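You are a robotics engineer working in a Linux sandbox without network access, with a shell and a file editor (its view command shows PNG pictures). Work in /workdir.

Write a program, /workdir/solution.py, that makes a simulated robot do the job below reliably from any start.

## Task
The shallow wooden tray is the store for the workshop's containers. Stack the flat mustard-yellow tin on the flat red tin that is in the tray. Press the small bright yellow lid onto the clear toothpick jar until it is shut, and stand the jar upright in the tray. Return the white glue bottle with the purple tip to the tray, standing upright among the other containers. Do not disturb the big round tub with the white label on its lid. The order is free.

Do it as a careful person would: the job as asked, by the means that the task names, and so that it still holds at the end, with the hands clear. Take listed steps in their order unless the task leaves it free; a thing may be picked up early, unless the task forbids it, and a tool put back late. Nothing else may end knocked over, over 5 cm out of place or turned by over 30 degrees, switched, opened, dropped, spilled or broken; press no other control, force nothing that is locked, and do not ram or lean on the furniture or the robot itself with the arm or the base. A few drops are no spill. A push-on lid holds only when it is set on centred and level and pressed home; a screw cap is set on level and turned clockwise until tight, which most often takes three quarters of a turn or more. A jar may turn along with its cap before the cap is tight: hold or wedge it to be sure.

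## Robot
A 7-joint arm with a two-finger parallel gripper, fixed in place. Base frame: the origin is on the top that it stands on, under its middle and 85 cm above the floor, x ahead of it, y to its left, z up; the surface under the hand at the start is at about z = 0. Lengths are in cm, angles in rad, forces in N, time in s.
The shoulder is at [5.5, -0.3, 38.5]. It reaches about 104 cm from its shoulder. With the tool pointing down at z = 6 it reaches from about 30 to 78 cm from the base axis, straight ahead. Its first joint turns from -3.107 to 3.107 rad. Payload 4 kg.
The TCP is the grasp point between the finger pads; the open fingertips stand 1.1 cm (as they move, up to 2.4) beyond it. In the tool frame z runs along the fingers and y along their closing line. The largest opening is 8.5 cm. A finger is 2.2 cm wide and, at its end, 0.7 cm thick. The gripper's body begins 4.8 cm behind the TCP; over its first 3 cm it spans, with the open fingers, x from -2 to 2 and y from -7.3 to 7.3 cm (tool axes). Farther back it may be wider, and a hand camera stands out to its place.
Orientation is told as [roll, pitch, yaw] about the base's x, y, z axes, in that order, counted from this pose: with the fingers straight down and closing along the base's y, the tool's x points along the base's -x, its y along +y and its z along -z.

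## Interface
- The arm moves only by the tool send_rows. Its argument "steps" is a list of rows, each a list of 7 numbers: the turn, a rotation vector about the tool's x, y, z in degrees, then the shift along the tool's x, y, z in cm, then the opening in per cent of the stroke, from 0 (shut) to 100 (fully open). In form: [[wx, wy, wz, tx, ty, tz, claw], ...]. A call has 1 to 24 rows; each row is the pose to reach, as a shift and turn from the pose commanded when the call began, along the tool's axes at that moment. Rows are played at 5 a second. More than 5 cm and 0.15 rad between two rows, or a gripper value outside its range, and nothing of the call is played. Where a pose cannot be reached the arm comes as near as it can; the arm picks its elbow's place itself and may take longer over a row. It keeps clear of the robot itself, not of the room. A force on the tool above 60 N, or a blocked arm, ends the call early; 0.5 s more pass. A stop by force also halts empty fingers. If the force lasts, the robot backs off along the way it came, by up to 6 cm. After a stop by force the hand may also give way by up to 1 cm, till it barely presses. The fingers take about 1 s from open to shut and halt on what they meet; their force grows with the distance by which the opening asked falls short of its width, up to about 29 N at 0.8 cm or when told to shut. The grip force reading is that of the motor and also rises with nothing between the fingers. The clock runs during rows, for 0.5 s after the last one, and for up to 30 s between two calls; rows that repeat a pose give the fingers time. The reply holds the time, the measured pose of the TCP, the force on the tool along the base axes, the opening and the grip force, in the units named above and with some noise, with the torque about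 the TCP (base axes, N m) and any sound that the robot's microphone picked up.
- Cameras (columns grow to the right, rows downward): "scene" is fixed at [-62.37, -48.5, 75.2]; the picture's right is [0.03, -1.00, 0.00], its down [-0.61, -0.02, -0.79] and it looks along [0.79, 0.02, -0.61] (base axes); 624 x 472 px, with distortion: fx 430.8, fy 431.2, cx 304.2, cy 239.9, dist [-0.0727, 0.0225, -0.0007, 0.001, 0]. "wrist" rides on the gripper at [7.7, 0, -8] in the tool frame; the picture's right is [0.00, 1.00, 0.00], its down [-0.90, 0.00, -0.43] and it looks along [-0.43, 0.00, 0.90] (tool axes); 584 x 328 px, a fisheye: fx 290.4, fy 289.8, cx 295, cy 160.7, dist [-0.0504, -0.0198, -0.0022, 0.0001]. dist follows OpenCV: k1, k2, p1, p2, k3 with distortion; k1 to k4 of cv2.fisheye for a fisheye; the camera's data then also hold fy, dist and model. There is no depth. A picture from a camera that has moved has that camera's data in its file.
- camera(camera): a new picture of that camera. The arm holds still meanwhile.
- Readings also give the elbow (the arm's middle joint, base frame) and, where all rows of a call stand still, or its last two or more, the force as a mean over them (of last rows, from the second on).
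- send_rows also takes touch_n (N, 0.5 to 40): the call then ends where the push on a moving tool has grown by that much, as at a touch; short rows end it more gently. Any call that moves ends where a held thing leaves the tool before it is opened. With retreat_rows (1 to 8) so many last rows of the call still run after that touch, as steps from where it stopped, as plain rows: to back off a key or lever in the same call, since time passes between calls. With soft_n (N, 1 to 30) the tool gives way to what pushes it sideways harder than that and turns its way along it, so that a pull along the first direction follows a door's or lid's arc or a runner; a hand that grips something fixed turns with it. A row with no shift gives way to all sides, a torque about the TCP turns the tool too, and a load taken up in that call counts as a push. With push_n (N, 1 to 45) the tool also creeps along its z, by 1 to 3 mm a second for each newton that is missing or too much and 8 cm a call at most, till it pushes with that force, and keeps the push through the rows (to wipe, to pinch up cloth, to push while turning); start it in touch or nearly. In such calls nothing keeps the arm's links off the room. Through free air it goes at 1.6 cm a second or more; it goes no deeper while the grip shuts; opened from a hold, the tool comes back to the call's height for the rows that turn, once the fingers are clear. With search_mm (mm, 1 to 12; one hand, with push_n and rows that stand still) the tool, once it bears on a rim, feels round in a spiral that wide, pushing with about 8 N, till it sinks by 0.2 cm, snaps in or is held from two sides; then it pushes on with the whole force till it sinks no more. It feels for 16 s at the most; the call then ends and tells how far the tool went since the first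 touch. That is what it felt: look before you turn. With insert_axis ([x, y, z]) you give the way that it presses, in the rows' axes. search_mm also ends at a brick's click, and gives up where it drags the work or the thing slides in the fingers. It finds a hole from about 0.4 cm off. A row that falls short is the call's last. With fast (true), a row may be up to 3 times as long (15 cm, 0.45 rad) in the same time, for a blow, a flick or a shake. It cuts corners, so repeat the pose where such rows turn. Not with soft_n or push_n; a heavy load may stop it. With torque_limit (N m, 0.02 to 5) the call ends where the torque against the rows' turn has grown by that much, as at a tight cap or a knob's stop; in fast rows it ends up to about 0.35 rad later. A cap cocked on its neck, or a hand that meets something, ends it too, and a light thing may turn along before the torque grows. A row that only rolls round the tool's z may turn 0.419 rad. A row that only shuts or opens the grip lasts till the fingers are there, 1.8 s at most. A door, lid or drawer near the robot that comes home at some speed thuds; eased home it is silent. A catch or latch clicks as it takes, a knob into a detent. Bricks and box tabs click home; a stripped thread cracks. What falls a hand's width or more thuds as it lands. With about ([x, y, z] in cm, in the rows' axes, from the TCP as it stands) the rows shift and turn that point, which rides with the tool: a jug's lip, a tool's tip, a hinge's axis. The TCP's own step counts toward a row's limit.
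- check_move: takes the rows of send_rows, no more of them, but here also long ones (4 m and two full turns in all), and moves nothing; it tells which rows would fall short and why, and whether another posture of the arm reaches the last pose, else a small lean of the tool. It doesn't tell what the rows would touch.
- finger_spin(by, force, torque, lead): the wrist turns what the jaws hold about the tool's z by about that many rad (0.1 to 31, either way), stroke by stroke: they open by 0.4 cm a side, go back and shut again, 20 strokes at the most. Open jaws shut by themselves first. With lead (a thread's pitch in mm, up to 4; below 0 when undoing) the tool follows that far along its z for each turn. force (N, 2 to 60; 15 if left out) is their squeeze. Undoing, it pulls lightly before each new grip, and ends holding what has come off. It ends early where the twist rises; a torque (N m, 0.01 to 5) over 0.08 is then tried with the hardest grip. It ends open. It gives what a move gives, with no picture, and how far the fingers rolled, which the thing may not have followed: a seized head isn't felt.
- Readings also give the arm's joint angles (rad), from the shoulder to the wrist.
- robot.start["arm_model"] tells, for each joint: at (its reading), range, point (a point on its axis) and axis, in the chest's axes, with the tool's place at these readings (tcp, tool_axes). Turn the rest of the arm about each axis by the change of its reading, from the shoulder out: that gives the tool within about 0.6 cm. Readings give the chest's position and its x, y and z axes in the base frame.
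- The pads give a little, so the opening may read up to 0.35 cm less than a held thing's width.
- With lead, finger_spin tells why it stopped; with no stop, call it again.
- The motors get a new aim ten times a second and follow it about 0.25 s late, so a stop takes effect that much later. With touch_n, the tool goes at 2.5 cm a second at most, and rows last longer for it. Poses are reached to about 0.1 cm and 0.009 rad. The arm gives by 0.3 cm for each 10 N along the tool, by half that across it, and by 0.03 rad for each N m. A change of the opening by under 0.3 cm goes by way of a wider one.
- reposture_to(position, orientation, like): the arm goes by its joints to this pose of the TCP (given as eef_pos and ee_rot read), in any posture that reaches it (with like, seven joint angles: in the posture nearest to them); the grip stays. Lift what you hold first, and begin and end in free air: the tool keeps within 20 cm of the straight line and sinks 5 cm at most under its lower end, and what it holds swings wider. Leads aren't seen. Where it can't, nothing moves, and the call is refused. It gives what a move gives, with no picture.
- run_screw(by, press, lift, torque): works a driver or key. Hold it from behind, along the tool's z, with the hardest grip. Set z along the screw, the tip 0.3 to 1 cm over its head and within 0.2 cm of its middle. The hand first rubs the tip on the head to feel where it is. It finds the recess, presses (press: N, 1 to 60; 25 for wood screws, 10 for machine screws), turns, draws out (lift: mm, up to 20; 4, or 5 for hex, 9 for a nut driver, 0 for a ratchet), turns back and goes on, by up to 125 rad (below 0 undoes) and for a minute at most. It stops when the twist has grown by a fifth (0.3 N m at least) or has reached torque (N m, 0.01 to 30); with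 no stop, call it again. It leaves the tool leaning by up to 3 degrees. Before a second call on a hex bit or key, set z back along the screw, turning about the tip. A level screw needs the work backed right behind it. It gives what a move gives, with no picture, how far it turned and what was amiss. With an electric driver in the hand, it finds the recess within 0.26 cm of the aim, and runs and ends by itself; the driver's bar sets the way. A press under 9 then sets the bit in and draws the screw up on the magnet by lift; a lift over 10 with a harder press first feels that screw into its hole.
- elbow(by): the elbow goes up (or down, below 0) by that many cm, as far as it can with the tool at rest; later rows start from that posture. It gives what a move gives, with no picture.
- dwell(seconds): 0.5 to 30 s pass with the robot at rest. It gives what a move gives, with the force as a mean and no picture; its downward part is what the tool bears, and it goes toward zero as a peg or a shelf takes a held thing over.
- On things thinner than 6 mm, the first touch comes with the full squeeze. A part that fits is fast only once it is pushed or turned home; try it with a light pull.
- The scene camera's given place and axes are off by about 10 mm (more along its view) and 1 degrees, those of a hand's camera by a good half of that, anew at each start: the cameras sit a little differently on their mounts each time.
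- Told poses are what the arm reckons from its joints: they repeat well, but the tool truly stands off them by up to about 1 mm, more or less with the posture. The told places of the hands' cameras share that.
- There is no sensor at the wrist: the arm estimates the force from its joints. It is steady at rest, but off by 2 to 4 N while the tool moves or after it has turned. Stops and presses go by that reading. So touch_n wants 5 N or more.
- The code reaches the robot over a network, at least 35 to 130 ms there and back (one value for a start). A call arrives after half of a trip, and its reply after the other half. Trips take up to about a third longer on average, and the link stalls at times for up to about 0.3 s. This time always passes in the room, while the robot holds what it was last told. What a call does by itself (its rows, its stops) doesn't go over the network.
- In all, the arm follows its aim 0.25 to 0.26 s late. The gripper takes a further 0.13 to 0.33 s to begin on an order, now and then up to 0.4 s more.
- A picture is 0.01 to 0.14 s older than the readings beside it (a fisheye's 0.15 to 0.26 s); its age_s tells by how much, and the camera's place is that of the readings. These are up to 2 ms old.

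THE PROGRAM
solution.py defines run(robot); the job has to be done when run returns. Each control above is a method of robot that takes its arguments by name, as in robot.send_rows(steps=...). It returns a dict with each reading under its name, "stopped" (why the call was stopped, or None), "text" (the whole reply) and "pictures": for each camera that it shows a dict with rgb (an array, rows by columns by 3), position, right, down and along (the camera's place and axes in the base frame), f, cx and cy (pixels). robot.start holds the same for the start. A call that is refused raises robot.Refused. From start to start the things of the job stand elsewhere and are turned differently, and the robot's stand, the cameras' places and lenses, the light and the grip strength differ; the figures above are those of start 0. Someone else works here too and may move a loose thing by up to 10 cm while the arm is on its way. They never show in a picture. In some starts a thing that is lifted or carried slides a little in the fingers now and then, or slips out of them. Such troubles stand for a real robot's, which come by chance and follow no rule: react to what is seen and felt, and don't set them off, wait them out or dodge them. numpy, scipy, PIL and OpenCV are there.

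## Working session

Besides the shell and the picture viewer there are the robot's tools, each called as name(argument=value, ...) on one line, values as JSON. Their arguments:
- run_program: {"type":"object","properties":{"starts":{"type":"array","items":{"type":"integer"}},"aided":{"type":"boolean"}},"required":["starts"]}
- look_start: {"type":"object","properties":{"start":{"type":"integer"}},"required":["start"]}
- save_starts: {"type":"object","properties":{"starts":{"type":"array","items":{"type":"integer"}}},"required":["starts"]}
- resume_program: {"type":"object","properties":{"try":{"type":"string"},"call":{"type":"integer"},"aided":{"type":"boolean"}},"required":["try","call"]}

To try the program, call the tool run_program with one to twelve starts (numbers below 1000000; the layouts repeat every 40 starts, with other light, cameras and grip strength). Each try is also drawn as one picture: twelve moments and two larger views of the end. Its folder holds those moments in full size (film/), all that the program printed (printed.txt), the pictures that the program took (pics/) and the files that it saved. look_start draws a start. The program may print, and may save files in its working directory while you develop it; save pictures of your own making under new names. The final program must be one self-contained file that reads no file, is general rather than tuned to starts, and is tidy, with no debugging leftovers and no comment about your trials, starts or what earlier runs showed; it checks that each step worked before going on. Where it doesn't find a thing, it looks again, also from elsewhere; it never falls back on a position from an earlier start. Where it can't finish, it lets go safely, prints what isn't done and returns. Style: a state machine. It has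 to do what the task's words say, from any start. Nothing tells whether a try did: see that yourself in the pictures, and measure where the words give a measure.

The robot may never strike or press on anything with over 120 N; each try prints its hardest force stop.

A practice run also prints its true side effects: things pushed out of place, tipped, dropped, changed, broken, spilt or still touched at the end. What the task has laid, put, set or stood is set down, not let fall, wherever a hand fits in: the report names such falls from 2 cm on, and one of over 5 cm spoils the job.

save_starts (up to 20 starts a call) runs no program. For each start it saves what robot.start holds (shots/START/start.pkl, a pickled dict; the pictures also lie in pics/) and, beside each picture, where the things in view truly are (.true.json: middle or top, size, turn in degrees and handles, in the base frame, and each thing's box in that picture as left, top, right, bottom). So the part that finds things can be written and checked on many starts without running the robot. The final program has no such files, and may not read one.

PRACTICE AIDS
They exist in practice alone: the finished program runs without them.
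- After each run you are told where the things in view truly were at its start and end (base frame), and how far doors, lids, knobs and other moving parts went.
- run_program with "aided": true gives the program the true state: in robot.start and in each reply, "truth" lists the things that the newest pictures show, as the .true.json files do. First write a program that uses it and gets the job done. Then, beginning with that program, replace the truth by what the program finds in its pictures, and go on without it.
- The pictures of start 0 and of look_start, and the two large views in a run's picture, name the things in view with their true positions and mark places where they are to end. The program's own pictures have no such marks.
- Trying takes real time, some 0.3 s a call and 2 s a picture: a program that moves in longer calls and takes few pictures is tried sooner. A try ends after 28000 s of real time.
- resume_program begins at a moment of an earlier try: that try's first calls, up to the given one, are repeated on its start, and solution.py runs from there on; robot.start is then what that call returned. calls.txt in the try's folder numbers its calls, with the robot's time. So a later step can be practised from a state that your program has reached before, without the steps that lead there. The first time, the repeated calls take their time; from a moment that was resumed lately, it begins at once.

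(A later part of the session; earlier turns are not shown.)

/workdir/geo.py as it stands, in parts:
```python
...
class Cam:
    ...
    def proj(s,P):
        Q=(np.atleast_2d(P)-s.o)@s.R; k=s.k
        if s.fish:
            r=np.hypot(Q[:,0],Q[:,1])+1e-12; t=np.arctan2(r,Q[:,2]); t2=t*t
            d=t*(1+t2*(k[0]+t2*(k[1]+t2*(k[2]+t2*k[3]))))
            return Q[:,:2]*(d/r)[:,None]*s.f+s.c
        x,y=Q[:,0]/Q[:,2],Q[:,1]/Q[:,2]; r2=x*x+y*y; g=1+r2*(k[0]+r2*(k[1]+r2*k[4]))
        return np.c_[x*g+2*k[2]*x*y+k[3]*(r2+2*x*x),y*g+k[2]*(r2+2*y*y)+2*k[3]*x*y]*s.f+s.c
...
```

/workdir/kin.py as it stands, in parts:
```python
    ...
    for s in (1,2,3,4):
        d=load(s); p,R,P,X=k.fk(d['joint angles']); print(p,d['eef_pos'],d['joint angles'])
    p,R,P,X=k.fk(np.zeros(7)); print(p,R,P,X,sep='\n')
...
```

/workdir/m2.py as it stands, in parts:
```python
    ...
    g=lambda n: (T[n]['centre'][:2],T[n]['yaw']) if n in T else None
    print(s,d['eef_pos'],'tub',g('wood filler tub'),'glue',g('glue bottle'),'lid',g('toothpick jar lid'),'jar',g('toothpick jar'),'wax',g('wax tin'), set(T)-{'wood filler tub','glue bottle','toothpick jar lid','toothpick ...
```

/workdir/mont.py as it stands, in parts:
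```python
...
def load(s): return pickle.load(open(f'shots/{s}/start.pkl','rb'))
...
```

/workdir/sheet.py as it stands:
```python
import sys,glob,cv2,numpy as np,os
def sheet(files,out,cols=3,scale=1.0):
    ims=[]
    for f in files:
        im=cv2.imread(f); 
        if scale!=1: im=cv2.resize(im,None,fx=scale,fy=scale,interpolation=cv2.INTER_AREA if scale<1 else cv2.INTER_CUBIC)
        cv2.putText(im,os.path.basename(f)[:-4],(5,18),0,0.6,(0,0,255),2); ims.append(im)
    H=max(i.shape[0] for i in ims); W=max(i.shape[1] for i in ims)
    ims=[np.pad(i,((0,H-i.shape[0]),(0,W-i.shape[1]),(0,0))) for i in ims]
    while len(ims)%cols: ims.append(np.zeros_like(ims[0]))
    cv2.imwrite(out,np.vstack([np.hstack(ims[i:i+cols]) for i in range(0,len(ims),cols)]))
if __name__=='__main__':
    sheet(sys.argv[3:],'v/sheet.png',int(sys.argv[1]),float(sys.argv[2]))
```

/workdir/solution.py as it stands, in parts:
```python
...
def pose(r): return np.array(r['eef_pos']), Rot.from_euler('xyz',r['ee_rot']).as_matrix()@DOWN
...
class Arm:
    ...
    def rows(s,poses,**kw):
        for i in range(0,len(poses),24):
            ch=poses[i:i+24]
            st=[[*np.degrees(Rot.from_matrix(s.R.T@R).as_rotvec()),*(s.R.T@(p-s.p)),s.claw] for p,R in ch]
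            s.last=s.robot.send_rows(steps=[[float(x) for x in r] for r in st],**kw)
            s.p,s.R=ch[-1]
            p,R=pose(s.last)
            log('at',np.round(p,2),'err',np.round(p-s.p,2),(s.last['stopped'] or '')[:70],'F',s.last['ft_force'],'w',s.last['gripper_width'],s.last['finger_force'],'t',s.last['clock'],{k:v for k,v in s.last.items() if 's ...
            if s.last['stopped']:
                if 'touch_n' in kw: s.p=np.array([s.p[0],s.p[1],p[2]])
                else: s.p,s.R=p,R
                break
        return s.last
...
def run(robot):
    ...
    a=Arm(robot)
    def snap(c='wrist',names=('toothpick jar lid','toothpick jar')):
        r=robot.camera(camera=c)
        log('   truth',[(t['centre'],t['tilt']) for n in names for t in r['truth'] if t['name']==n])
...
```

```bash
cd /workdir; for d in $(ls -d runs/* | tail -8); do echo $d; sed -n '/OFFSET/,$p' $d/log.txt | python3 -c "
import sys,re
out=[]
for l in sys.stdin:
    if l.startswith('at'):
        z=re.search(r'at \[(.*?)\]',l).group(1).split()[2]; F=re.search(r'F \[(.*?)\]',l).group(1).split(', ')[2]; out.append(z+':'+F+('SNAP' if 'snap' in l else ''))
    else: out.append('\n'+l.strip())
print(' '.join(out))
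"; grep -o "w 4.[0-9]* [0-9.]*" $d/log.txt | head -1; done
```

```text
runs/006_start122

OFFSET tool x,y -0.4 0.0 base [-0.24  0.32] 15.92:-1.0 10.:-0.9 
truth [([16.0, -28.0, 3.5], 0)] 9.77:-2.0 9.48:-2.2 9.28:-0.5 9.12:0.4 
truth [([16.0, -28.0, 3.5], 0)] 9.09:3.9 9.09:6.9 9.09:9.8 
truth [([16.0, -28.0, 3.5], 0)] 9.08:14.5 9.06:17.0 9.06:17.1 9.04:26.6 
truth [([16.0, -28.0, 3.5], 0)] 10.03:-2.6 
truth [([16.0, -28.0, 3.5], 0)]
w 4.4 21.5
runs/006_start162

OFFSET tool x,y 0.5 0.0 base [ 0.3 -0.4] 16.01:-0.3 9.92:0.9 
truth [([16.3, -28.4, 8.8], 0), ([16.0, -28.0, 3.5], 0)] 9.71:-0.3 9.52:0.5 9.47:6.9 9.41:8.4 
truth [([16.4, -28.5, 8.3], 5), ([16.0, -28.0, 3.5], 0)] 9.27:9.0 9.13:8.1 9.:9.2 
truth [([16.6, -28.8, 7.9], 24), ([16.0, -28.0, 3.5], 0)] 8.98:11.4 8.95:16.2 8.85:18.7 8.73:18.6 8.53:17.8 8.45:17.9 8.21:18.2 
truth [([16.7, -28.9, 7.9], 25), ([16.0, -28.0, 3.5], 0)] 9.57:-0.9 
truth [([16.5, -28.7, 9.2], 26), ([15.9, -27.8, 3.5], 0)]
w 4.4 25.1
runs/006_start202

OFFSET tool x,y -0.0 -0.3 base [0.24 0.18] 16.01:5.9 9.96:7.0 
truth [([16.3, -27.9, 8.9], 0), ([16.0, -28.0, 3.5], 0)] 9.69:6.4 9.48:6.7 9.4:13.1 9.41:14.8 
truth [([16.3, -27.9, 8.3], 0), ([16.0, -28.0, 3.5], 0)] 9.4:17.2 9.35:22.2 9.33:24.8 
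truth [([16.3, -28.1, 8.3], 1), ([16.0, -28.1, 3.5], 1)] 9.28:26.6 
truth [([16.4, -28.0, 8.3], 2), ([16.0, -28.1, 3.5], 1)] 10.43:5.0 
truth [([16.2, -27.9, 9.4], 2), ([16.0, -28.0, 3.5], 0)]
w 4.39 39.6
runs/006_start242

OFFSET tool x,y 0.0 0.2 base [-0.16 -0.12] 16.:1.3 9.95:2.9 
truth [([15.9, -28.1, 8.8], 0), ([16.0, -28.0, 3.5], 0)] 9.67:2.3 9.46:1.7 9.43:6.6 9.41:13.5 
truth [([15.9, -28.1, 8.3], 0), ([16.0, -28.0, 3.5], 0)] 9.39:14.6 9.29:16.6 9.22:19.0 
truth [([15.8, -28.2, 8.2], 3), ([16.0, -28.0, 3.5], 0)] 9.19:20.6 9.11:22.8 8.8:20.9 8.23:8.1 8.19:9.4 8.07:10.9SNAP 
truth [([15.9, -28.2, 7.6], 2), ([15.9, -28.1, 3.5], 2)] 8.02:14.2 
truth [([15.9, -28.2, 7.6], 1), ([15.9, -28.1, 3.5], 1)] 9.6:1.2 
truth [([15.9, -28.1, 9.1], 2), ([15.9, -28.0, 5.1], 2)]
w 4.41 35.0
runs/006_start282

OFFSET tool x,y -0.3 0.0 base [-0.18  0.24] 16.06:0.6 9.89:3.5 
truth [([15.8, -27.8, 8.8], 0), ([16.0, -28.0, 3.5], 0)] 9.69:2.3 9.49:3.0 9.45:10.6 9.37:11.8 
truth [([15.8, -27.8, 8.3], 4), ([16.0, -28.0, 3.5], 0)] 9.22:10.5 9.06:12.4 8.99:12.5 
truth [([15.7, -27.7, 7.9], 15), ([16.0, -28.0, 3.5], 0)] 8.97:15.8 8.77:11.3SNAP 
truth [([15.9, -27.8, 7.7], 7), ([16.1, -28.2, 3.6], 5)] 8.7:18.0 8.64:20.1 8.6:22.3 8.56:25.0 8.53:28.2 
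truth [([16.0, -28.2, 7.5], 1), ([16.1, -28.2, 3.5], 1)] 9.52:-0.9 
truth [([15.8, -27.8, 8.5], 0), ([15.8, -27.8, 4.4], 0)]
w 4.41 43.2
runs/006_start322

OFFSET tool x,y 0.2 0.0 base [ 0.12 -0.16] 16.09:1.8 9.87:2.8 
truth [([16.1, -28.1, 8.8], 0), ([16.0, -28.0, 3.5], 0)] 9.7:3.6 9.48:3.4 9.43:8.2 9.35:10.7 
truth [([16.2, -28.2, 8.3], 3), ([16.0, -28.0, 3.5], 0)] 9.23:11.1 9.06:10.3 8.96:10.4 
truth [([16.3, -28.4, 7.9], 15), ([16.0, -28.1, 3.5], 0)] 8.92:15.6 8.68:11.3SNAP 
truth [([16.2, -28.3, 7.7], 6), ([16.0, -28.0, 3.6], 5)] 8.66:14.1 8.62:17.1 8.55:22.2 8.46:22.4 8.33:20.8 
truth [([16.0, -28.2, 7.5], 2), ([16.0, -28.1, 3.5], 2)] 9.56:0.5 
truth [([16.1, -28.2, 8.9], 1), ([16.0, -28.1, 4.8], 1)]
w 4.39 34.1
runs/006_start42

OFFSET tool x,y 0.0 0.5 base [-0.4 -0.3] 16.03:5.4 9.9:3.4 
truth [([15.6, -28.3, 8.8], 0), ([16.0, -28.0, 3.5], 0)] 9.7:4.1 9.48:3.1 9.43:8.7 9.41:13.4 
truth [([15.6, -28.3, 8.3], 0), ([16.0, -28.0, 3.5], 0)] 9.4:15.7 9.4:18.9 9.34:21.6 
truth [([15.6, -28.4, 8.3], 1), ([16.0, -28.0, 3.5], 0)] 9.24:24.6 9.2:27.1 
truth [([15.6, -28.5, 8.2], 3), ([16.0, -28.1, 3.5], 0)] 10.27:4.3 
truth [([15.5, -28.4, 9.3], 3), ([16.0, -27.9, 3.5], 0)]
w 4.4 33.3
runs/006_start82

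OFFSET tool x,y -0.0 -0.4 base [0.32 0.24] 16.01:-0.8 9.98:0.0 
truth [([16.3, -27.8, 8.8], 0), ([16.0, -28.0, 3.5], 0)] 9.75:-0.4 9.56:2.2 9.54:6.3 9.5:13.9 
truth [([16.4, -27.9, 8.3], 0), ([16.1, -28.0, 3.5], 0)] 9.48:14.6 9.41:16.3 9.3:18.3 
truth [([16.5, -27.9, 8.2], 3), ([16.1, -28.1, 3.5], 1)] 9.28:20.7 9.23:23.2 9.16:25.4 
truth [([16.5, -28.0, 8.2], 6), ([16.1, -28.1, 3.5], 1)] 10.17:-2.0 
truth [([16.5, -27.8, 9.2], 5), ([16.1, -27.9, 3.5], 0)]
w 4.41 41.6
```

```bash
cd /workdir && cut -c1-150 runs/006_start122/log.txt | head -14; ls runs/006_start122/film; python3 sheet.py 4 0.6 runs/006_start122/film/0[3-9]*  runs/006_start122/pics/*_wrist.png
```

```text
at [  7.   -50.01  29.98] err [ 0.   -0.01 -0.02]  F [0.3, 0.0, 0.1] w 8.53 0.1 t 1.1 {}
at [  6.98 -49.99  30.04] err [-0.02  0.01  0.04]  F [-0.9, 0.3, -1.6] w 8.53 0.1 t 3.1 {}
at [  7.   -49.99  29.97] err [ 0.    0.01 -0.03]  F [-1.6, 1.0, -1.4] w 8.53 0.1 t 5.1 {}
at [ 17.05 -72.98   9.93] err [ 0.05  0.02 -0.07]  F [-2.3, 2.8, -1.3] w 6.43 0.1 t 7.5 {}
at [ 17.03 -72.86   2.4 ] err [ 0.05  0.03 -0.05]  F [-1.9, 1.3, -1.4] w 6.43 0.1 t 8.9 {}
at [ 17.   -72.89   2.5 ] err [0.02 0.   0.05]  F [-2.9, 1.8, 1.2] w 4.4 21.5 t 10.9 {}
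at [ 16.98 -72.86  16.02] err [-0.    0.03  0.02]  F [-1.1, 2.4, -1.8] w 4.4 21.5 t 12.8 {}
OFFSET tool x,y -0.4 0.0 base [-0.24  0.32]
at [ 16.48 -54.63  15.92] err [  0.79 -27.04  -0.08] stopped in row 7: the held thing left the tool; the commanded pose is  F [-2.0, 1.1, -1.0] w 0.0 
at [ 15.86 -27.73  10.  ] err [ 0.17 -0.14  0.05]  F [-1.3, 2.9, -0.9] w 0.0 18.0 t 18.3 {}
   truth [([16.0, -28.0, 3.5], 0)]
at [ 15.86 -27.74   9.77] err [ 0.17 -0.15  0.07]  F [-1.6, 2.3, -2.0] w 0.0 18.0 t 19.2 {}
at [ 15.85 -27.73   9.48] err [ 0.16 -0.14  0.03]  F [-1.0, 2.3, -2.2] w 0.0 17.9 t 19.9 {}
at [ 15.86 -27.74   9.28] err [ 0.17 -0.15  0.08]  F [-1.6, 0.9, -0.5] w 0.0 17.6 t 20.7 {}
00_0s.png
01_0s.png
02_5s.png
03_5s.png
04_11s.png
05_11s.png
06_18s.png
07_18s.png
08_24s.png
09_24s.png
10_28s.png
11_28s.png
```

View /workdir/v/sheet.png

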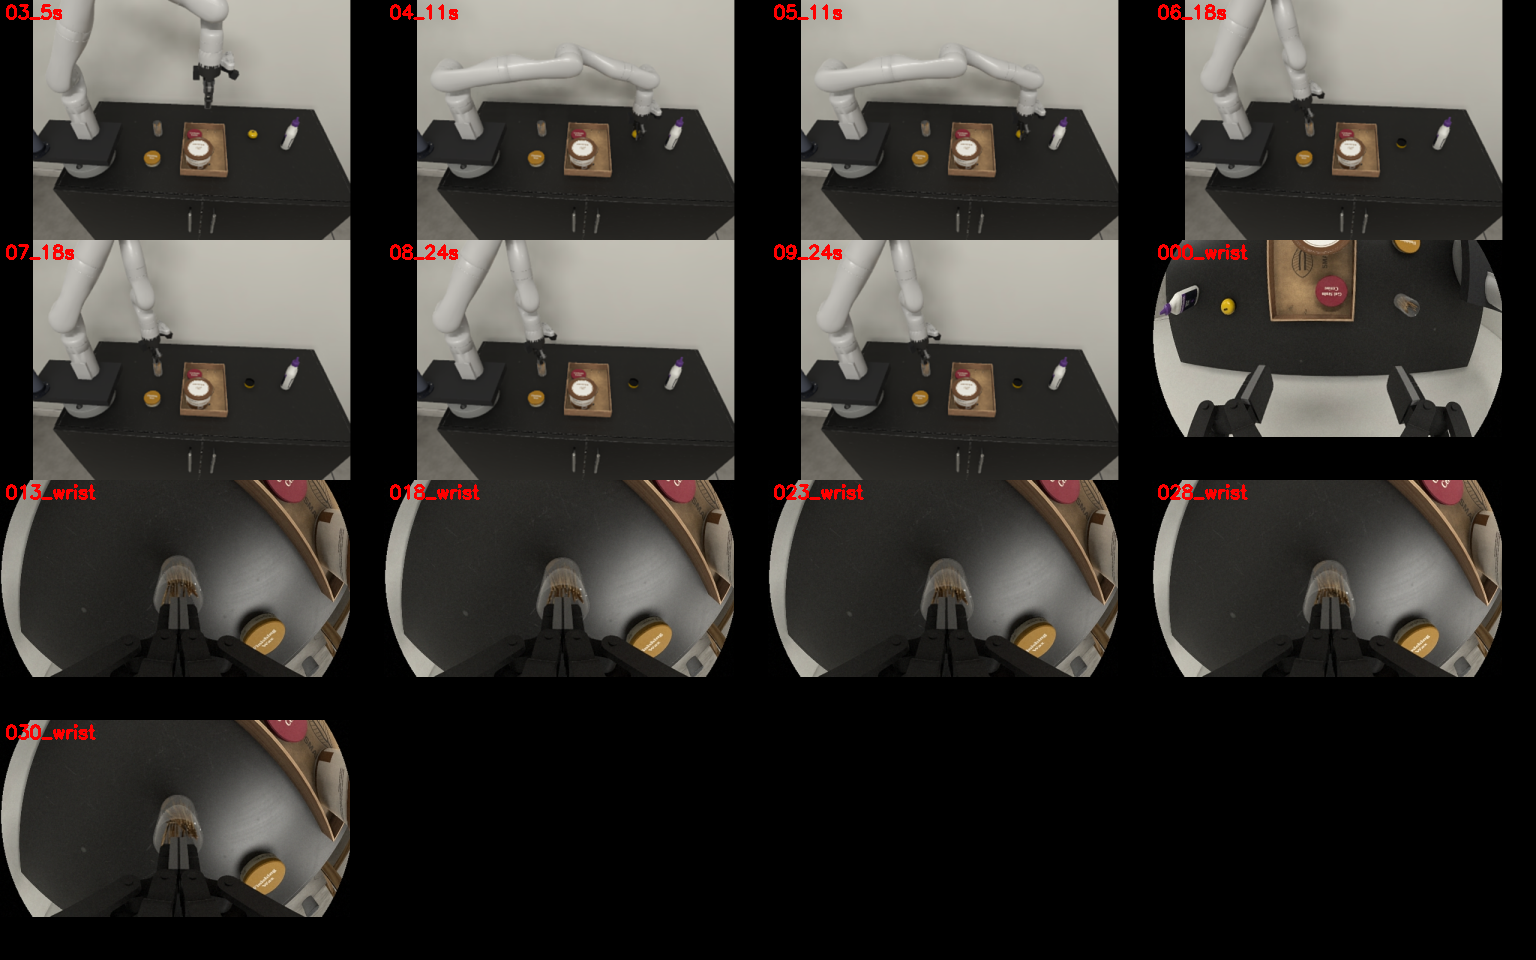

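```bash
cd /workdir && mkdir -p src && cat > src/p1_geometry.py <<'EOF'
from dataclasses import dataclass, field, replace

import cv2
import numpy as np
from scipy import ndimage
from scipy.optimize import least_squares
from scipy.spatial.transform import Rotation

# ---------------------------------------------------------------------------
# Geometry (cm, rad, N; base frame unless said otherwise)
# ---------------------------------------------------------------------------

UP = np.array([0.0, 0.0, 1.0])
FINGERS_DOWN = np.diag([-1.0, 1.0, -1.0])
SHOULDER = np.array([6.0, 0.0, 38.5])
UPPER_ARM, FOREARM, HAND_LENGTH = 42.1, 31.4, 30.95
FULL_OPEN = 8.5


def unit(v):
    return v / np.linalg.norm(v, axis=-1, keepdims=True)


def wrap(angle):
    return (angle + np.pi) % (2 * np.pi) - np.pi


def level(angle):
    return np.array([np.cos(angle), np.sin(angle), 0.0])


def bearing(v):
    return np.arctan2(v[1], v[0])


def azimuth(p):
    return bearing(p[:2] - SHOULDER[:2])


def apart(a, b):
    return float(np.hypot(a[0] - b[0], a[1] - b[1]))


def at_height(p, z):
    return np.array([p[0], p[1], z], float)


def turn(rotvec):
    return Rotation.from_rotvec(rotvec).as_matrix()


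def turn_of(matrix):
    return Rotation.from_matrix(matrix).as_rotvec()


def tool_axes(heading, lean):
    """Tool axes (columns) with a level closing line.

    heading: where the camera side faces, seen from above.
    lean: turn about the closing line; above 0 the camera is on top.
    """
    side = level(heading)
    x = np.cos(lean) * side + np.sin(lean) * UP
    z = np.sin(lean) * side - np.cos(lean) * UP
    return np.array([x, [side[1], -side[0], 0.0], z]).T


def fingertip(opening):
    """How far the fingertips stand beyond the TCP at this opening."""
    return np.sqrt(5.715 ** 2 - (opening / 2 - 0.49) ** 2) - 3.2


@dataclass(frozen=True)
class Pose:
    p: np.ndarray
    heading: float
    lean: float = 0.0

    @property
    def axes(self):
        return tool_axes(self.heading, self.lean)

    @property
    def roll(self):
        """Heading counted from 'camera away from the base'."""
        return wrap(self.heading - azimuth(self.p))

    def shifted(self, offset):
        return replace(self, p=self.p + offset)

    def to_base(self, local):
        return self.p + np.asarray(local) @ self.axes.T

    def to_tool(self, point):
        return (point - self.p) @ self.axes


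def arm_joints(pose):
    """Wrist and elbow (held up) for a pose."""
    wrist = pose.p - HAND_LENGTH * pose.axes[:, 2]
    span = np.linalg.norm(wrist - SHOULDER)
    along = (wrist - SHOULDER) / span
    foot = (span ** 2 + UPPER_ARM ** 2 - FOREARM ** 2) / (2 * span)
    rise = np.sqrt(max(UPPER_ARM ** 2 - foot ** 2, 0.0))
    return wrist, SHOULDER + foot * along + rise * unit(UP - along[2] * along)


def reach_margin(pose):
    """Roughly how many cm the pose lies inside the arm's reach."""
    wrist, elbow = arm_joints(pose)
    span = np.linalg.norm(wrist - SHOULDER)
    bend = np.arccos(np.clip(unit(wrist - elbow) @ pose.axes[:, 2], -1, 1))
    return min(span - 24.6, 73.0 - span, 20 * (1.95 - bend),
               20 * (2.7 - abs(pose.roll)), apart(wrist, SHOULDER) - 17.0)


def sweep(start, goal, start_roll=None, step=3.0):
    """Poses from start to goal, swinging round the base."""
    def polar(pose, roll):
        return np.array([apart(pose.p, SHOULDER), azimuth(pose.p), pose.p[2], roll, pose.lean])

    a = polar(start, start.roll if start_roll is None else start_roll)
    delta = polar(goal, goal.roll) - a
    delta[1] = wrap(delta[1])
    length = np.linalg.norm([delta[0], delta[1] * max(a[0], a[0] + delta[0]), delta[2]])
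    angle = np.hypot(delta[1] + delta[3], delta[4])
    count = int(np.ceil(max(length / step, angle / (0.035 * step), 1)))
    return [Pose(at_height(SHOULDER + r * level(az), z), az + roll, lean)
            for r, az, z, roll, lean in a + np.outer(np.arange(1, count + 1) / count, delta)]


def straight(start, goal, step):
    """Poses from start to goal along a straight line."""
    shift, spin, tilt = goal.p - start.p, wrap(goal.heading - start.heading), goal.lean - start.lean
    count = int(np.ceil(max(np.linalg.norm(shift) / step, np.hypot(spin, tilt) / 0.1, 1)))
    return [Pose(start.p + t * shift, start.heading + t * spin, start.lean + t * tilt)
            for t in np.arange(1, count + 1) / count]


def tool_of(reading):
    """Measured TCP and tool axes."""
    axes = Rotation.from_euler("xyz", reading["ee_rot"]).as_matrix() @ FINGERS_DOWN
    return np.array(reading["eef_pos"], float), axes


def pose_of(reading):
    p, axes = tool_of(reading)
    heading = bearing(axes[:, 1]) + np.pi / 2
    return Pose(p, heading, np.arctan2(axes[2, 0], -axes[2, 2]))

EOF
cat > src/collect.py <<'EOF'

import pickle
LOG=open('log.txt','w')
def log(*a): print(*a,file=LOG,flush=True)
class Arm:
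    def __init__(s,robot):
        s.robot=robot; s.last=robot.start; s.pose=pose_of(s.last); s.R=tool_of(s.last)[1]; s.w=8.5
        s.roll=s.pose.roll
        q7=s.last['joint angles'][6]
        if abs(s.roll-q7)>np.pi: s.roll+=2*np.pi*np.sign(q7)
    def play(s,poses,**kw):
        for i in range(0,len(poses),24):
            ch=poses[i:i+24]
            st=[[*np.degrees(turn_of(s.R.T@q.axes)),*(s.R.T@(q.p-s.pose.p)),s.w/8.5*100] for q in ch]
            s.last=s.robot.send_rows(steps=np.array(st).tolist(),**kw)
            s.pose=ch[-1]; s.R=s.pose.axes
            p,R=tool_of(s.last)
            log('at',np.round(p,2),'err',np.round(p-s.pose.p,2),np.round(turn_of(R@s.R.T),3),(s.last['stopped'] or '')[:60],s.last['ft_force'],s.last['gripper_width'],s.last['finger_force'],s.last['clock'],s.last.get('heard',''),s.last['joint angles'])
            if s.last['stopped'] or np.linalg.norm(p-s.pose.p)>0.6:
                s.pose=pose_of(s.last); s.R=R; break
        s.roll=None
    def go(s,goal): s.play(sweep(s.pose,goal,s.roll))
    def line(s,goal,step=2,**kw): s.play(straight(s.pose,goal,step),**kw)
    def grip(s,w): s.w=w; s.play([s.pose]*3)
def view(target,d,roll,lean=0.,off=0.1):
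    h=azimuth(target)+roll; R=tool_axes(h,lean); a=np.arcsin(0.43)-off
    return Pose(target-R@(np.array([7.7,0,-8])+d*np.array([-np.sin(a),0,np.cos(a)])),h,lean)
def run(robot):
    a=Arm(robot); shots=[('start',robot.start)]
    T={t['name']:t for t in robot.start['truth'] if 'centre' in t}
    tub=np.array(T['wood filler tub']['centre']); yaw=np.radians(T['wood filler tub']['yaw']+90); Q=turn(yaw*UP)
    loc=lambda x,y,z: at_height(tub+Q@[x+6.5,y-2.5,0],z)
    tray,red,wax,jar,lid=loc(0,0,4),loc(7,4.5,3),loc(-7,22,2.6),loc(9,22,7),loc(10,-23,1.4)
    glue=at_height(T['glue bottle']['centre'],14)
    def snap(tag,c='wrist'):
        r=robot.camera(camera=c); shots.append((tag,r))
        for t in r['truth']:
            for n,v in (('wax tin',wax),('toothpick jar',jar),('toothpick jar lid',lid),('glue bottle',glue)):
                if t['name']==n and t['foot_top_z'][0]<0.1 and apart(t['centre'],v)>0.5: log('MOVED',n,v,t); v[:2]=t['centre'][:2]
    def look(tag,target,d,roll,leans=(0,0.1,0.2,0.3,-0.1,-0.2,0.45,0.6,0.8,1.0,1.2),off=0.1):
        for l in leans:
            v=view(target,d,roll,l,off)
            if reach_margin(v)>0: break
        else: log('no view',tag); return
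        z=max(v.p[2],a.pose.p[2],21 if apart(v.p,a.pose.p)>14 else 0)
        if z>a.pose.p[2]+1 and z>v.p[2]: a.line(replace(a.pose,p=at_height(a.pose.p,z)),3)
        a.go(replace(v,p=at_height(v.p,z)))
        if z>v.p[2]: a.line(v,3)
        snap(tag)
    s=np.sign(a.roll)
    a.go(Pose(at_height(tray,32),azimuth(tray)+s*1.7))
    look('survey',tray,42,s*1.5); look('survey',tray,42,0); snap('scene','scene'); look('survey',tray,42,-s*1.5)
    look('red',red,20,-s*1.3); look('red',red,20,0,off=0.25); look('red',red,20,s*1.3,off=-0.05)
    look('wax',wax,24,0); look('wax',wax,14,0,off=0); look('wax',wax,14,0.9,off=0)
    look('jar',jar,22,0); look('jar',jar,13,0,off=-0.1); look('jar',jar,12,0,off=0.2); look('jar',jar,12,-0.9,off=0.1)
    if 'glue bottle' in T: look('glue',glue,26,0); look('glue',glue,16,0)
    look('lid',lid,28,0)
    if apart(lid,glue)>14:
        look('lid',lid,14,0,off=0)
        g=Pose(at_height(lid,2.45),azimuth(lid),0.1); g=g.shifted(-0.18*level(g.heading)); a.w=6.5
        a.line(g.shifted(3*UP)); snap('lid'); a.line(g,1); a.grip(0); snap('held')
        a.line(g.shifted(5*UP)); snap('held'); a.line(g.shifted(19*UP),3)
        look('jarheld',jar,16,0,leans=(0,-0.1),off=0.2); look('jarheld',jar,13.5,0,leans=(0,-0.1),off=0.15)
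        a.line(Pose(at_height(jar,11),a.pose.heading,0)); snap('jarheld')
    pickle.dump(shots,open('shots.pkl','wb'))
EOF
cat src/p1_geometry.py src/collect.py > solution.py
```

```text
(no output)
```

run_program(starts=[4,9,13,20,27,38,33,18], aided=true)

```text
start 4: the program ran to its end; ended at 77 s after 66 calls; force stops 0; side effects: pick jar/cap is still touched; picture: runs/007_start4/film.png
truly, at the start (base frame, cm): wax tin middle [19.8, -19.8, 1.2], turned -45.0 degrees; stain tin middle [42.1, -22.3, 1.6], turned -45.0 degrees; toothpick jar middle [31.1, -8.5, 3.5], turned -45.0 degrees; parts tray top [40.3, -30.4, 0.4], turned -45.0 degrees; glue bottle middle [57.5, -71.6, 8.8], turned -137.0 degrees; wood filler tub middle [34.0, -33.2, 4.8], turned -45.0 degrees; lid middle [34.0, -33.2, 9.2], turned -45.0 degrees; wax tin lid middle [19.8, -19.8, 2.2], turned -45.0 degrees; parts tray middle [40.3, -30.4, 2.0], turned -45.0 degrees
truly, at the end (base frame, cm): wax tin middle [19.8, -19.8, 1.2], turned -45.0 degrees; stain tin middle [42.1, -22.3, 1.6], turned -45.0 degrees; toothpick jar middle [31.1, -8.5, 3.5], turned -45.0 degrees; parts tray top [40.3, -30.4, 0.4], turned -45.0 degrees; glue bottle middle [57.5, -71.6, 8.8], turned -137.0 degrees; wood filler tub middle [34.0, -33.2, 4.8], turned -45.0 degrees; toothpick jar lid middle [31.2, -8.5, 9.9], turned -14.0 degrees; toothpick middle [32.4, -8.7, 3.6], turned -13.0 degrees; toothpick middle [32.5, -8.4, 3.6], turned 3.0 degrees; toothpick middle [32.2, -9.3, 3.6], turned -138.0 degrees; toothpick middle [32.3, -8.0, 3.5], turned 128.0 degrees; toothpick middle [31.9, -9.7, 3.5], turned 97.0 degrees; toothpick middle [32.5, -9.0, 3.6], turned -122.0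 degrees; wax tin lid middle [19.8, -19.8, 2.2], turned -45.0 degrees; stain tin lid middle [42.1, -22.3, 2.5], turned -45.0 degrees; lid middle [34.0, -33.2, 9.2], turned -45.0 degrees

start 9: the program ran to its end; ended at 54 s after 45 calls; force stops 0; side effects: none; picture: runs/007_start9/film.png
truly, at the start (base frame, cm): wax tin middle [0.0, -23.0, 1.2], turned -90.0 degrees; stain tin middle [14.0, -40.5, 1.6], turned -90.0 degrees; toothpick jar middle [16.0, -23.0, 3.5], turned -90.0 degrees; parts tray top [7.0, -45.0, 0.4], turned -90.0 degrees; glue bottle middle [17.2, -78.7, 8.8], turned 142.0 degrees; wood filler tub middle [0.5, -42.5, 4.8], turned -90.0 degrees; toothpick middle [15.7, -24.4, 3.5], turned 52.0 degrees; toothpick middle [15.2, -23.4, 3.5], turned -122.0 degrees; stain tin lid middle [14.0, -40.5, 2.5], turned -90.0 degrees; wax tin lid middle [0.0, -23.0, 2.2], turned -90.0 degrees; lid middle [0.5, -42.5, 9.2], turned -90.0 degrees
truly, at the end (base frame, cm): wax tin middle [0.0, -23.0, 1.2], turned -90.0 degrees; stain tin middle [14.0, -40.5, 1.6], turned -90.0 degrees; toothpick jar middle [16.0, -23.0, 3.5], turned -90.0 degrees; parts tray top [7.0, -45.0, 0.4], turned -90.0 degrees; glue bottle middle [17.2, -78.7, 8.8], turned 142.0 degrees; wood filler tub middle [0.5, -42.5, 4.8], turned -90.0 degrees; toothpick jar lid middle [17.0, -68.0, 1.4], turned -90.0 degrees; parts tray middle [7.0, -45.0, 2.0], turned -90.0 degrees; lid middle [0.5, -42.5, 9.2], turned -90.0 degrees; stain tin lid middle [14.0, -40.5, 2.5], turned -90.0 degrees

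start 13: the program ran to its end; ended at 70 s after 64 calls; force stops 0; side effects: pick jar/cap is still touched; picture: runs/007_start13/film.png
truly, at the start (base frame, cm): wax tin middle [16.3, -23.3, 1.2], turned -45.0 degrees; stain tin middle [38.5, -25.8, 1.6], turned -45.0 degrees; toothpick jar middle [27.6, -12.0, 3.5], turned -45.0 degrees; parts tray top [36.8, -33.9, 0.4], turned -45.0 degrees; glue bottle middle [35.5, -57.3, 8.8], turned 143.0 degrees; wood filler tub middle [30.4, -36.8, 4.8], turned -45.0 degrees; stain tin lid middle [38.5, -25.8, 2.5], turned -45.0 degrees; toothpick middle [27.2, -10.9, 3.5], turned 18.0 degrees; toothpick middle [27.5, -13.3, 3.5], turned -45.0 degrees; toothpick middle [26.7, -11.8, 3.6], turned 159.0 degrees; toothpick middle [26.9, -13.1, 3.5], turned -168.0 degrees; lid middle [30.4, -36.8, 9.2], turned -45.0 degrees; parts tray middle [36.8, -33.9, 2.0], turned -45.0 degrees
truly, at the end (base frame, cm): wax tin middle [16.3, -23.3, 1.2], turned -45.0 degrees; stain tin middle [38.5, -25.8, 1.6], turned -45.0 degrees; toothpick jar middle [27.6, -12.0, 3.5], turned -45.0 degrees; parts tray top [36.8, -33.9, 0.4], turned -45.0 degrees; glue bottle middle [35.5, -57.3, 8.8], turned 143.0 degrees; wood filler tub middle [30.4, -36.8, 4.8], turned -45.0 degrees; toothpick jar lid middle [27.7, -12.1, 9.9], turned -35.0 degrees; toothpick middle [27.8, -13.1, 3.6], turned 81.0 degrees; toothpick middle [28.3, -12.9, 3.6], turned -154.0 degrees; toothpick middle [28.6, -12.6, 3.5], turned -29.0 degrees; toothpick middle [28.9, -12.2, 3.6], turned -13.0 degrees; toothpick middle [28.7, -12.9, 3.6], turned -138.0 degrees; toothpick middle [29.0, -11.9, 3.6], turned 3.0 degrees; toothpick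 middle [28.7, -11.5, 3.5], turned 128.0 degrees; toothpick middle [28.3, -13.2, 3.5], turned 97.0 degrees; toothpick middle [27.5, -13.3, 3.5], turned -45.0 degrees

start 20: the program ran to its end; ended at 81 s after 65 calls; force stops 0; side effects: pick jar/cap is still touched; picture: runs/007_start20/film.png
truly, at the start (base frame, cm): wax tin middle [19.8, -19.8, 1.2], turned -45.0 degrees; stain tin middle [42.1, -22.3, 1.6], turned -45.0 degrees; toothpick jar middle [31.1, -8.5, 3.5], turned -45.0 degrees; parts tray top [40.3, -30.4, 0.4], turned -45.0 degrees; glue bottle middle [54.3, -65.7, 8.8], turned -161.0 degrees; wood filler tub middle [34.0, -33.2, 4.8], turned -45.0 degrees; toothpick middle [31.3, -9.6, 3.6], turned 81.0 degrees; toothpick middle [30.8, -9.3, 3.5], turned -77.0 degrees; stain tin lid middle [42.1, -22.3, 2.5], turned -45.0 degrees; wax tin lid middle [19.8, -19.8, 2.2], turned -45.0 degrees; lid middle [34.0, -33.2, 9.2], turned -45.0 degrees
truly, at the end (base frame, cm): wax tin middle [19.8, -19.8, 1.2], turned -45.0 degrees; stain tin middle [42.1, -22.3, 1.6], turned -45.0 degrees; toothpick jar middle [31.1, -8.5, 3.5], turned -45.0 degrees; parts tray top [40.3, -30.4, 0.4], turned -45.0 degrees; glue bottle middle [54.3, -65.7, 8.8], turned -161.0 degrees; wood filler tub middle [34.0, -33.2, 4.8], turned -45.0 degrees; toothpick jar lid middle [31.4, -8.5, 10.7], turned -19.0 degrees; toothpick middle [31.3, -9.6, 3.6], turned 81.0 degrees; toothpick middle [32.4, -8.7, 3.6], turned -13.0 degrees; toothpick middle [32.2, -9.3, 3.6], turned -138.0 degrees; toothpick middle [32.5, -8.4, 3.6], turned 3.0 degrees; toothpick middle [31.9, -9.7, 3.5], turned 97.0 degrees; toothpick middle [32.5, -9.0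, 3.6], turned -122.0 degrees; toothpick middle [32.1, -7.6, 3.5], turned 144.0 degrees; wax tin lid middle [19.8, -19.8, 2.2], turned -45.0 degrees; stain tin lid middle [42.1, -22.3, 2.5], turned -45.0 degrees

start 27: the program ran to its end; ended at 75 s after 66 calls; force stops 0; side effects: pick jar/cap is still touched; picture: runs/007_start27/film.png
truly, at the start (base frame, cm): wax tin middle [19.8, -19.8, 1.2], turned -45.0 degrees; stain tin middle [42.1, -22.3, 1.6], turned -45.0 degrees; toothpick jar middle [31.1, -8.5, 3.5], turned -45.0 degrees; glue bottle middle [74.1, -64.7, 8.8], turned 104.0 degrees; wood filler tub middle [34.0, -33.2, 4.8], turned -45.0 degrees; lid middle [34.0, -33.2, 9.2], turned -45.0 degrees; wax tin lid middle [19.8, -19.8, 2.2], turned -45.0 degrees; parts tray middle [40.3, -30.4, 2.0], turned -45.0 degrees; stain tin lid middle [42.1, -22.3, 2.5], turned -45.0 degrees
truly, at the end (base frame, cm): wax tin middle [19.8, -19.8, 1.2], turned -45.0 degrees; stain tin middle [42.1, -22.3, 1.6], turned -45.0 degrees; toothpick jar middle [31.1, -8.5, 3.5], turned -45.0 degrees; parts tray top [40.3, -30.4, 0.4], turned -45.0 degrees; glue bottle middle [74.1, -64.7, 8.8], turned 104.0 degrees; wood filler tub middle [34.0, -33.2, 4.8], turned -45.0 degrees; toothpick jar lid middle [31.3, -8.5, 9.9], turned -29.0 degrees; toothpick middle [32.4, -8.7, 3.6], turned -13.0 degrees; toothpick middle [32.2, -9.3, 3.6], turned -138.0 degrees; toothpick middle [32.5, -8.4, 3.6], turned 3.0 degrees; toothpick middle [32.3, -8.0, 3.5], turned 128.0 degrees; toothpick middle [32.5, -9.0, 3.6], turned -122.0 degrees; toothpick middle [31.9, -9.7, 3.5], turned 97.0 degrees; toothpick middle [32.1, -7.6, 3.5], turned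 144.0 degrees; toothpick middle [31.1, -9.7, 3.5], turned -45.0 degrees; wax tin lid middle [19.8, -19.8, 2.2], turned -45.0 degrees

start 38: the program ran to its end; ended at 74 s after 65 calls; force stops 0; side effects: pick jar/cap is still touched; picture: runs/007_start38/film.png
truly, at the start (base frame, cm): wax tin middle [0.0, -28.0, 1.2], turned -90.0 degrees; stain tin middle [14.0, -45.5, 1.6], turned -90.0 degrees; toothpick jar middle [16.0, -28.0, 3.5], turned -90.0 degrees; glue bottle middle [9.7, -98.3, 8.8], turned -129.0 degrees; wood filler tub middle [0.5, -47.5, 4.8], turned -90.0 degrees; lid middle [0.5, -47.5, 9.2], turned -90.0 degrees; wax tin lid middle [0.0, -28.0, 2.2], turned -90.0 degrees; parts tray middle [7.0, -50.0, 2.0], turned -90.0 degrees; stain tin lid middle [14.0, -45.5, 2.5], turned -90.0 degrees
truly, at the end (base frame, cm): wax tin middle [0.0, -28.0, 1.2], turned -90.0 degrees; stain tin middle [14.0, -45.5, 1.6], turned -90.0 degrees; toothpick jar middle [16.0, -28.0, 3.5], turned -90.0 degrees; parts tray top [7.0, -50.0, 0.4], turned -90.0 degrees; glue bottle middle [9.7, -98.3, 8.8], turned -129.0 degrees; wood filler tub middle [0.5, -47.5, 4.8], turned -90.0 degrees; toothpick jar lid middle [16.1, -28.0, 9.9], turned -79.0 degrees; toothpick middle [15.3, -28.9, 3.6], turned 36.0 degrees; toothpick middle [15.9, -29.1, 3.6], turned 161.0 degrees; toothpick middle [16.3, -29.1, 3.5], turned -74.0 degrees; toothpick middle [16.8, -29.1, 3.6], turned -58.0 degrees; toothpick middle [17.2, -28.5, 3.5], turned 83.0 degrees; toothpick middle [17.1, -28.9, 3.6], turned -42.0 degrees; toothpick middle [16.2, -29.4, 3.6], turned 177.0 degrees; toothpick middle [15.7, -29.4, 3.5], turned 52.0 degrees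; toothpick middle [17.3, -28.1, 3.5], turned 99.0 degrees

start 33: the program ran to its end; ended at 77 s after 65 calls; force stops 0; side effects: pick jar/cap is still touched; picture: runs/007_start33/film.png
truly, at the start (base frame, cm): wax tin middle [19.8, -19.8, 1.2], turned -45.0 degrees; stain tin middle [42.1, -22.3, 1.6], turned -45.0 degrees; toothpick jar middle [31.1, -8.5, 3.5], turned -45.0 degrees; parts tray top [40.3, -30.4, 0.4], turned -45.0 degrees; glue bottle middle [48.2, -66.5, 8.8], turned 130.0 degrees; wood filler tub middle [34.0, -33.2, 4.8], turned -45.0 degrees; toothpick middle [32.3, -8.0, 3.5], turned 128.0 degrees; toothpick middle [30.7, -7.4, 3.5], turned 18.0 degrees; toothpick middle [31.5, -9.0, 3.5], turned -45.0 degrees; toothpick middle [31.9, -9.7, 3.5], turned 97.0 degrees; toothpick middle [30.4, -7.6, 3.6], turned 34.0 degrees; toothpick middle [30.3, -7.9, 3.5], turned 143.0 degrees; toothpick middle [30.9, -8.7, 3.4], turned 175.0 degrees; toothpick middle [31.1, -9.3, 3.6], turned 65.0 degrees; toothpick middle [30.2, -8.2, 3.6], turned 159.0 degrees; toothpick middle [30.5, -9.0, 3.6], turned -60.0 degrees
truly, at the end (base frame, cm): wax tin middle [19.8, -19.8, 1.2], turned -45.0 degrees; stain tin middle [42.1, -22.3, 1.6], turned -45.0 degrees; toothpick jar middle [31.1, -8.5, 3.5], turned -45.0 degrees; parts tray top [40.3, -30.4, 0.4], turned -45.0 degrees; glue bottle middle [48.2, -66.5, 8.8], turned 130.0 degrees; wood filler tub middle [34.0, -33.2, 4.8], turned -45.0 degrees; toothpick jar lid middle [31.2, -8.4, 9.9], turned -29.0 degrees; toothpick middle [32.1, -9.0, 3.5], turned -29.0 degrees; toothpick middle [32.4, -8.7, 3.6], turned -13.0 degrees; toothpick middle [32.3, -8.0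, 3.5], turned 128.0 degrees; toothpick middle [32.5, -8.4, 3.6], turned 3.0 degrees; toothpick middle [32.2, -9.3, 3.6], turned -138.0 degrees; toothpick middle [31.9, -9.7, 3.5], turned 97.0 degrees; toothpick middle [32.1, -7.6, 3.5], turned 144.0 degrees; toothpick middle [32.5, -9.0, 3.6], turned -122.0 degrees; toothpick middle [31.1, -9.7, 3.5], turned -45.0 degrees

start 18: the program ran to its end; ended at 73 s after 66 calls; force stops 0; side effects: pick jar/cap is still touched; picture: runs/007_start18/film.png
truly, at the start (base frame, cm): wax tin middle [5.0, -28.0, 1.2], turned -90.0 degrees; stain tin middle [19.0, -45.5, 1.6], turned -90.0 degrees; toothpick jar middle [21.0, -28.0, 3.5], turned -90.0 degrees; parts tray top [12.0, -50.0, 0.4], turned -90.0 degrees; glue bottle middle [0.1, -85.6, 8.8], turned 139.0 degrees; wood filler tub middle [5.5, -47.5, 4.8], turned -90.0 degrees; toothpick middle [20.8, -27.0, 3.5], turned 98.0 degrees; toothpick middle [20.5, -27.2, 3.6], turned 114.0 degrees; stain tin lid middle [19.0, -45.5, 2.5], turned -90.0 degrees; lid middle [5.5, -47.5, 9.2], turned -90.0 degrees; parts tray middle [12.0, -50.0, 2.0], turned -90.0 degrees
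truly, at the end (base frame, cm): wax tin middle [5.0, -28.0, 1.2], turned -90.0 degrees; stain tin middle [19.0, -45.5, 1.6], turned -90.0 degrees; toothpick jar middle [21.0, -28.0, 3.5], turned -90.0 degrees; parts tray top [12.0, -50.0, 0.4], turned -90.0 degrees; glue bottle middle [0.1, -85.6, 8.8], turned 139.0 degrees; wood filler tub middle [5.5, -47.5, 4.8], turned -90.0 degrees; toothpick jar lid middle [21.0, -28.1, 9.9], turned -74.0 degrees; toothpick middle [21.8, -29.1, 3.6], turned -58.0 degrees; toothpick middle [21.2, -29.4, 3.6], turned 177.0 degrees; toothpick middle [22.1, -28.9, 3.6], turned -42.0 degrees; toothpick middle [20.7, -29.4, 3.5], turned 52.0 degrees; toothpick middle [20.1, -28.9, 3.5], turned -90.0 degrees; toothpick middle [21.6, -29.4, 3.6], turned -167.0 degrees; wax tin lid middle [5.0, -28.0, 2.2], turned -90.0 degrees; stain tin lid middle [19.0, -45.5, 2.5], turned -90.0 degrees; lid middle [5.5, -47.5, 9.2], turned -90.0 degrees
```

```bash
cd /workdir; grep -H "MOVED\|no view\|stopped" runs/007*/log.txt | cut -c1-250; for d in runs/007*; do python3 - $d <<'EOF'
import sys,re,numpy as np
E=[];W=[]
for l in open(sys.argv[1]+'/log.txt'):
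    m=re.search(r'err \[(.*?)\] \[(.*?)\]',l)
    if m: E.append(np.abs(np.array(m.group(1).split(),float)).max()); W.append(np.abs(np.array(m.group(2).split(),float)).max())
print(sys.argv[1],np.round(np.sort(E)[-3:],2),np.round(np.sort(W)[-3:],3))
EOF
done; tail -9 runs/007_start20/log.txt | cut -c1-170
cat > data.py <<'EOF'
import pickle,glob
def shots(d):
    out=[]
    for tag,r in pickle.load(open(d+'/shots.pkl','rb')):
        for c,p in r['pictures'].items(): out.append((tag,c,p,r))
    return out
RUNS=sorted(glob.glob('runs/007*'))
EOF
python3 - <<'EOF'
from data import *
from geo import *
rows=[]
for d in [RUNS[i] for i in (0,1,2,3,5)]:
    S=shots(d); row=[]
    for tag,c,p,r in S:
        if tag in('jar','jarheld'):
            J=[t for t in r['truth'] if t['name']=='toothpick jar'][0]['centre']
            u,v=Cam(p).proj([J[0],J[1],5])[0].astype(int)
            im=np.pad(p['rgb'],((100,100),(100,100),(0,0)))[v+100-80:v+100+100,u+100-65:u+100+65,::-1]
            row.append(cv2.resize(cv2.convertScaleAbs(im,alpha=1.5),None,fx=1.8,fy=1.8,interpolation=cv2.INTER_CUBIC))
    rows.append(np.hstack(row))
cv2.imwrite('v/a.png',np.vstack(rows[:4]))
EOF
```

```text
runs/007_start13 [0.11 0.12 0.13] [0.005 0.006 0.008]
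runs/007_start18 [0.1  0.11 0.12] [0.005 0.006 0.007]
runs/007_start20 [0.41 0.53 0.58] [0.038 0.04  0.042]
runs/007_start27 [0.1  0.14 0.16] [0.005 0.005 0.006]
runs/007_start33 [0.11 0.11 0.13] [0.006 0.006 0.007]
runs/007_start38 [0.11 0.12 0.17] [0.005 0.005 0.006]
runs/007_start4 [0.08 0.08 0.09] [0.005 0.006 0.007]
runs/007_start9 [0.1  0.11 0.11] [0.005 0.005 0.005]
at [ 63.55 -39.41   2.37] err [-0.    0.05 -0.08] [0.008 0.003 0.001]  [-3.5, 8.7, 1.2] 6.52 0.0 67.4  [-0.621, 1.292, -0.045, 0.85, 0.047, 0.909, -0.017]
at [ 63.55 -39.4    2.38] err [-0.    0.06 -0.07] [0.008 0.003 0.001]  [-4.3, 8.8, 2.5] 4.39 20.7 69.2  [-0.621, 1.29, -0.045, 0.852, 0.047, 0.908, -0.017]
at [ 63.57 -39.39   7.39] err [ 0.02  0.07 -0.06] [0.009 0.005 0.001]  [-3.2, 9.5, -0.4] 4.39 20.9 70.6  [-0.621, 1.211, -0.045, 0.862, 0.044, 0.977, -0.017]
at [ 63.56 -39.51  21.44] err [ 0.01 -0.05 -0.01] [0.008 0.003 0.001]  [-2.3, 9.5, 0.8] 4.32 20.0 72.3  [-0.62, 1.047, -0.044, 0.759, 0.035, 1.244, -0.01]
at [28.26 -7.51 21.66] err [-0.01 -0.03  0.21] [ 0.005  0.002 -0.001]  [-2.9, 8.3, 1.4] 4.32 18.4 76.3  [-0.483, 0.255, -0.18, 2.34, 0.066, 0.653, -0.07]
at [28.31 -7.55 15.13] err [ 0.04 -0.07  0.26] [ 0.005  0.003 -0.001]  [-5.2, 7.8, 3.0] 4.32 18.8 77.5  [-0.428, 0.464, -0.119, 2.417, 0.134, 0.372, -0.134]
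at [28.14 -7.43 15.12] err [ 0.07 -0.02  0.25] [ 0.005  0.003 -0.001]  [-4.2, 10.7, 0.9] 4.32 19.5 78.5  [-0.424, 0.461, -0.117, 2.423, 0.133, 0.368, -0.136]
at [28.03 -7.39 12.53] err [-0.04  0.02  0.26] [ 0.005  0.006 -0.001]  [-2.3, 7.8, 2.1] 4.28 19.2 79.3  [-0.394, 0.552, -0.082, 2.445, 0.154, 0.257, -0.154]
at [31.15 -8.46 11.26] err [-0.02 -0.01  0.26] [ 0.001  0.003 -0.003]  [-3.8, 8.7, 0.5] 4.28 18.7 80.5  [-0.356, 0.59, -0.035, 2.447, 0.168, 0.112, -0.166]
```

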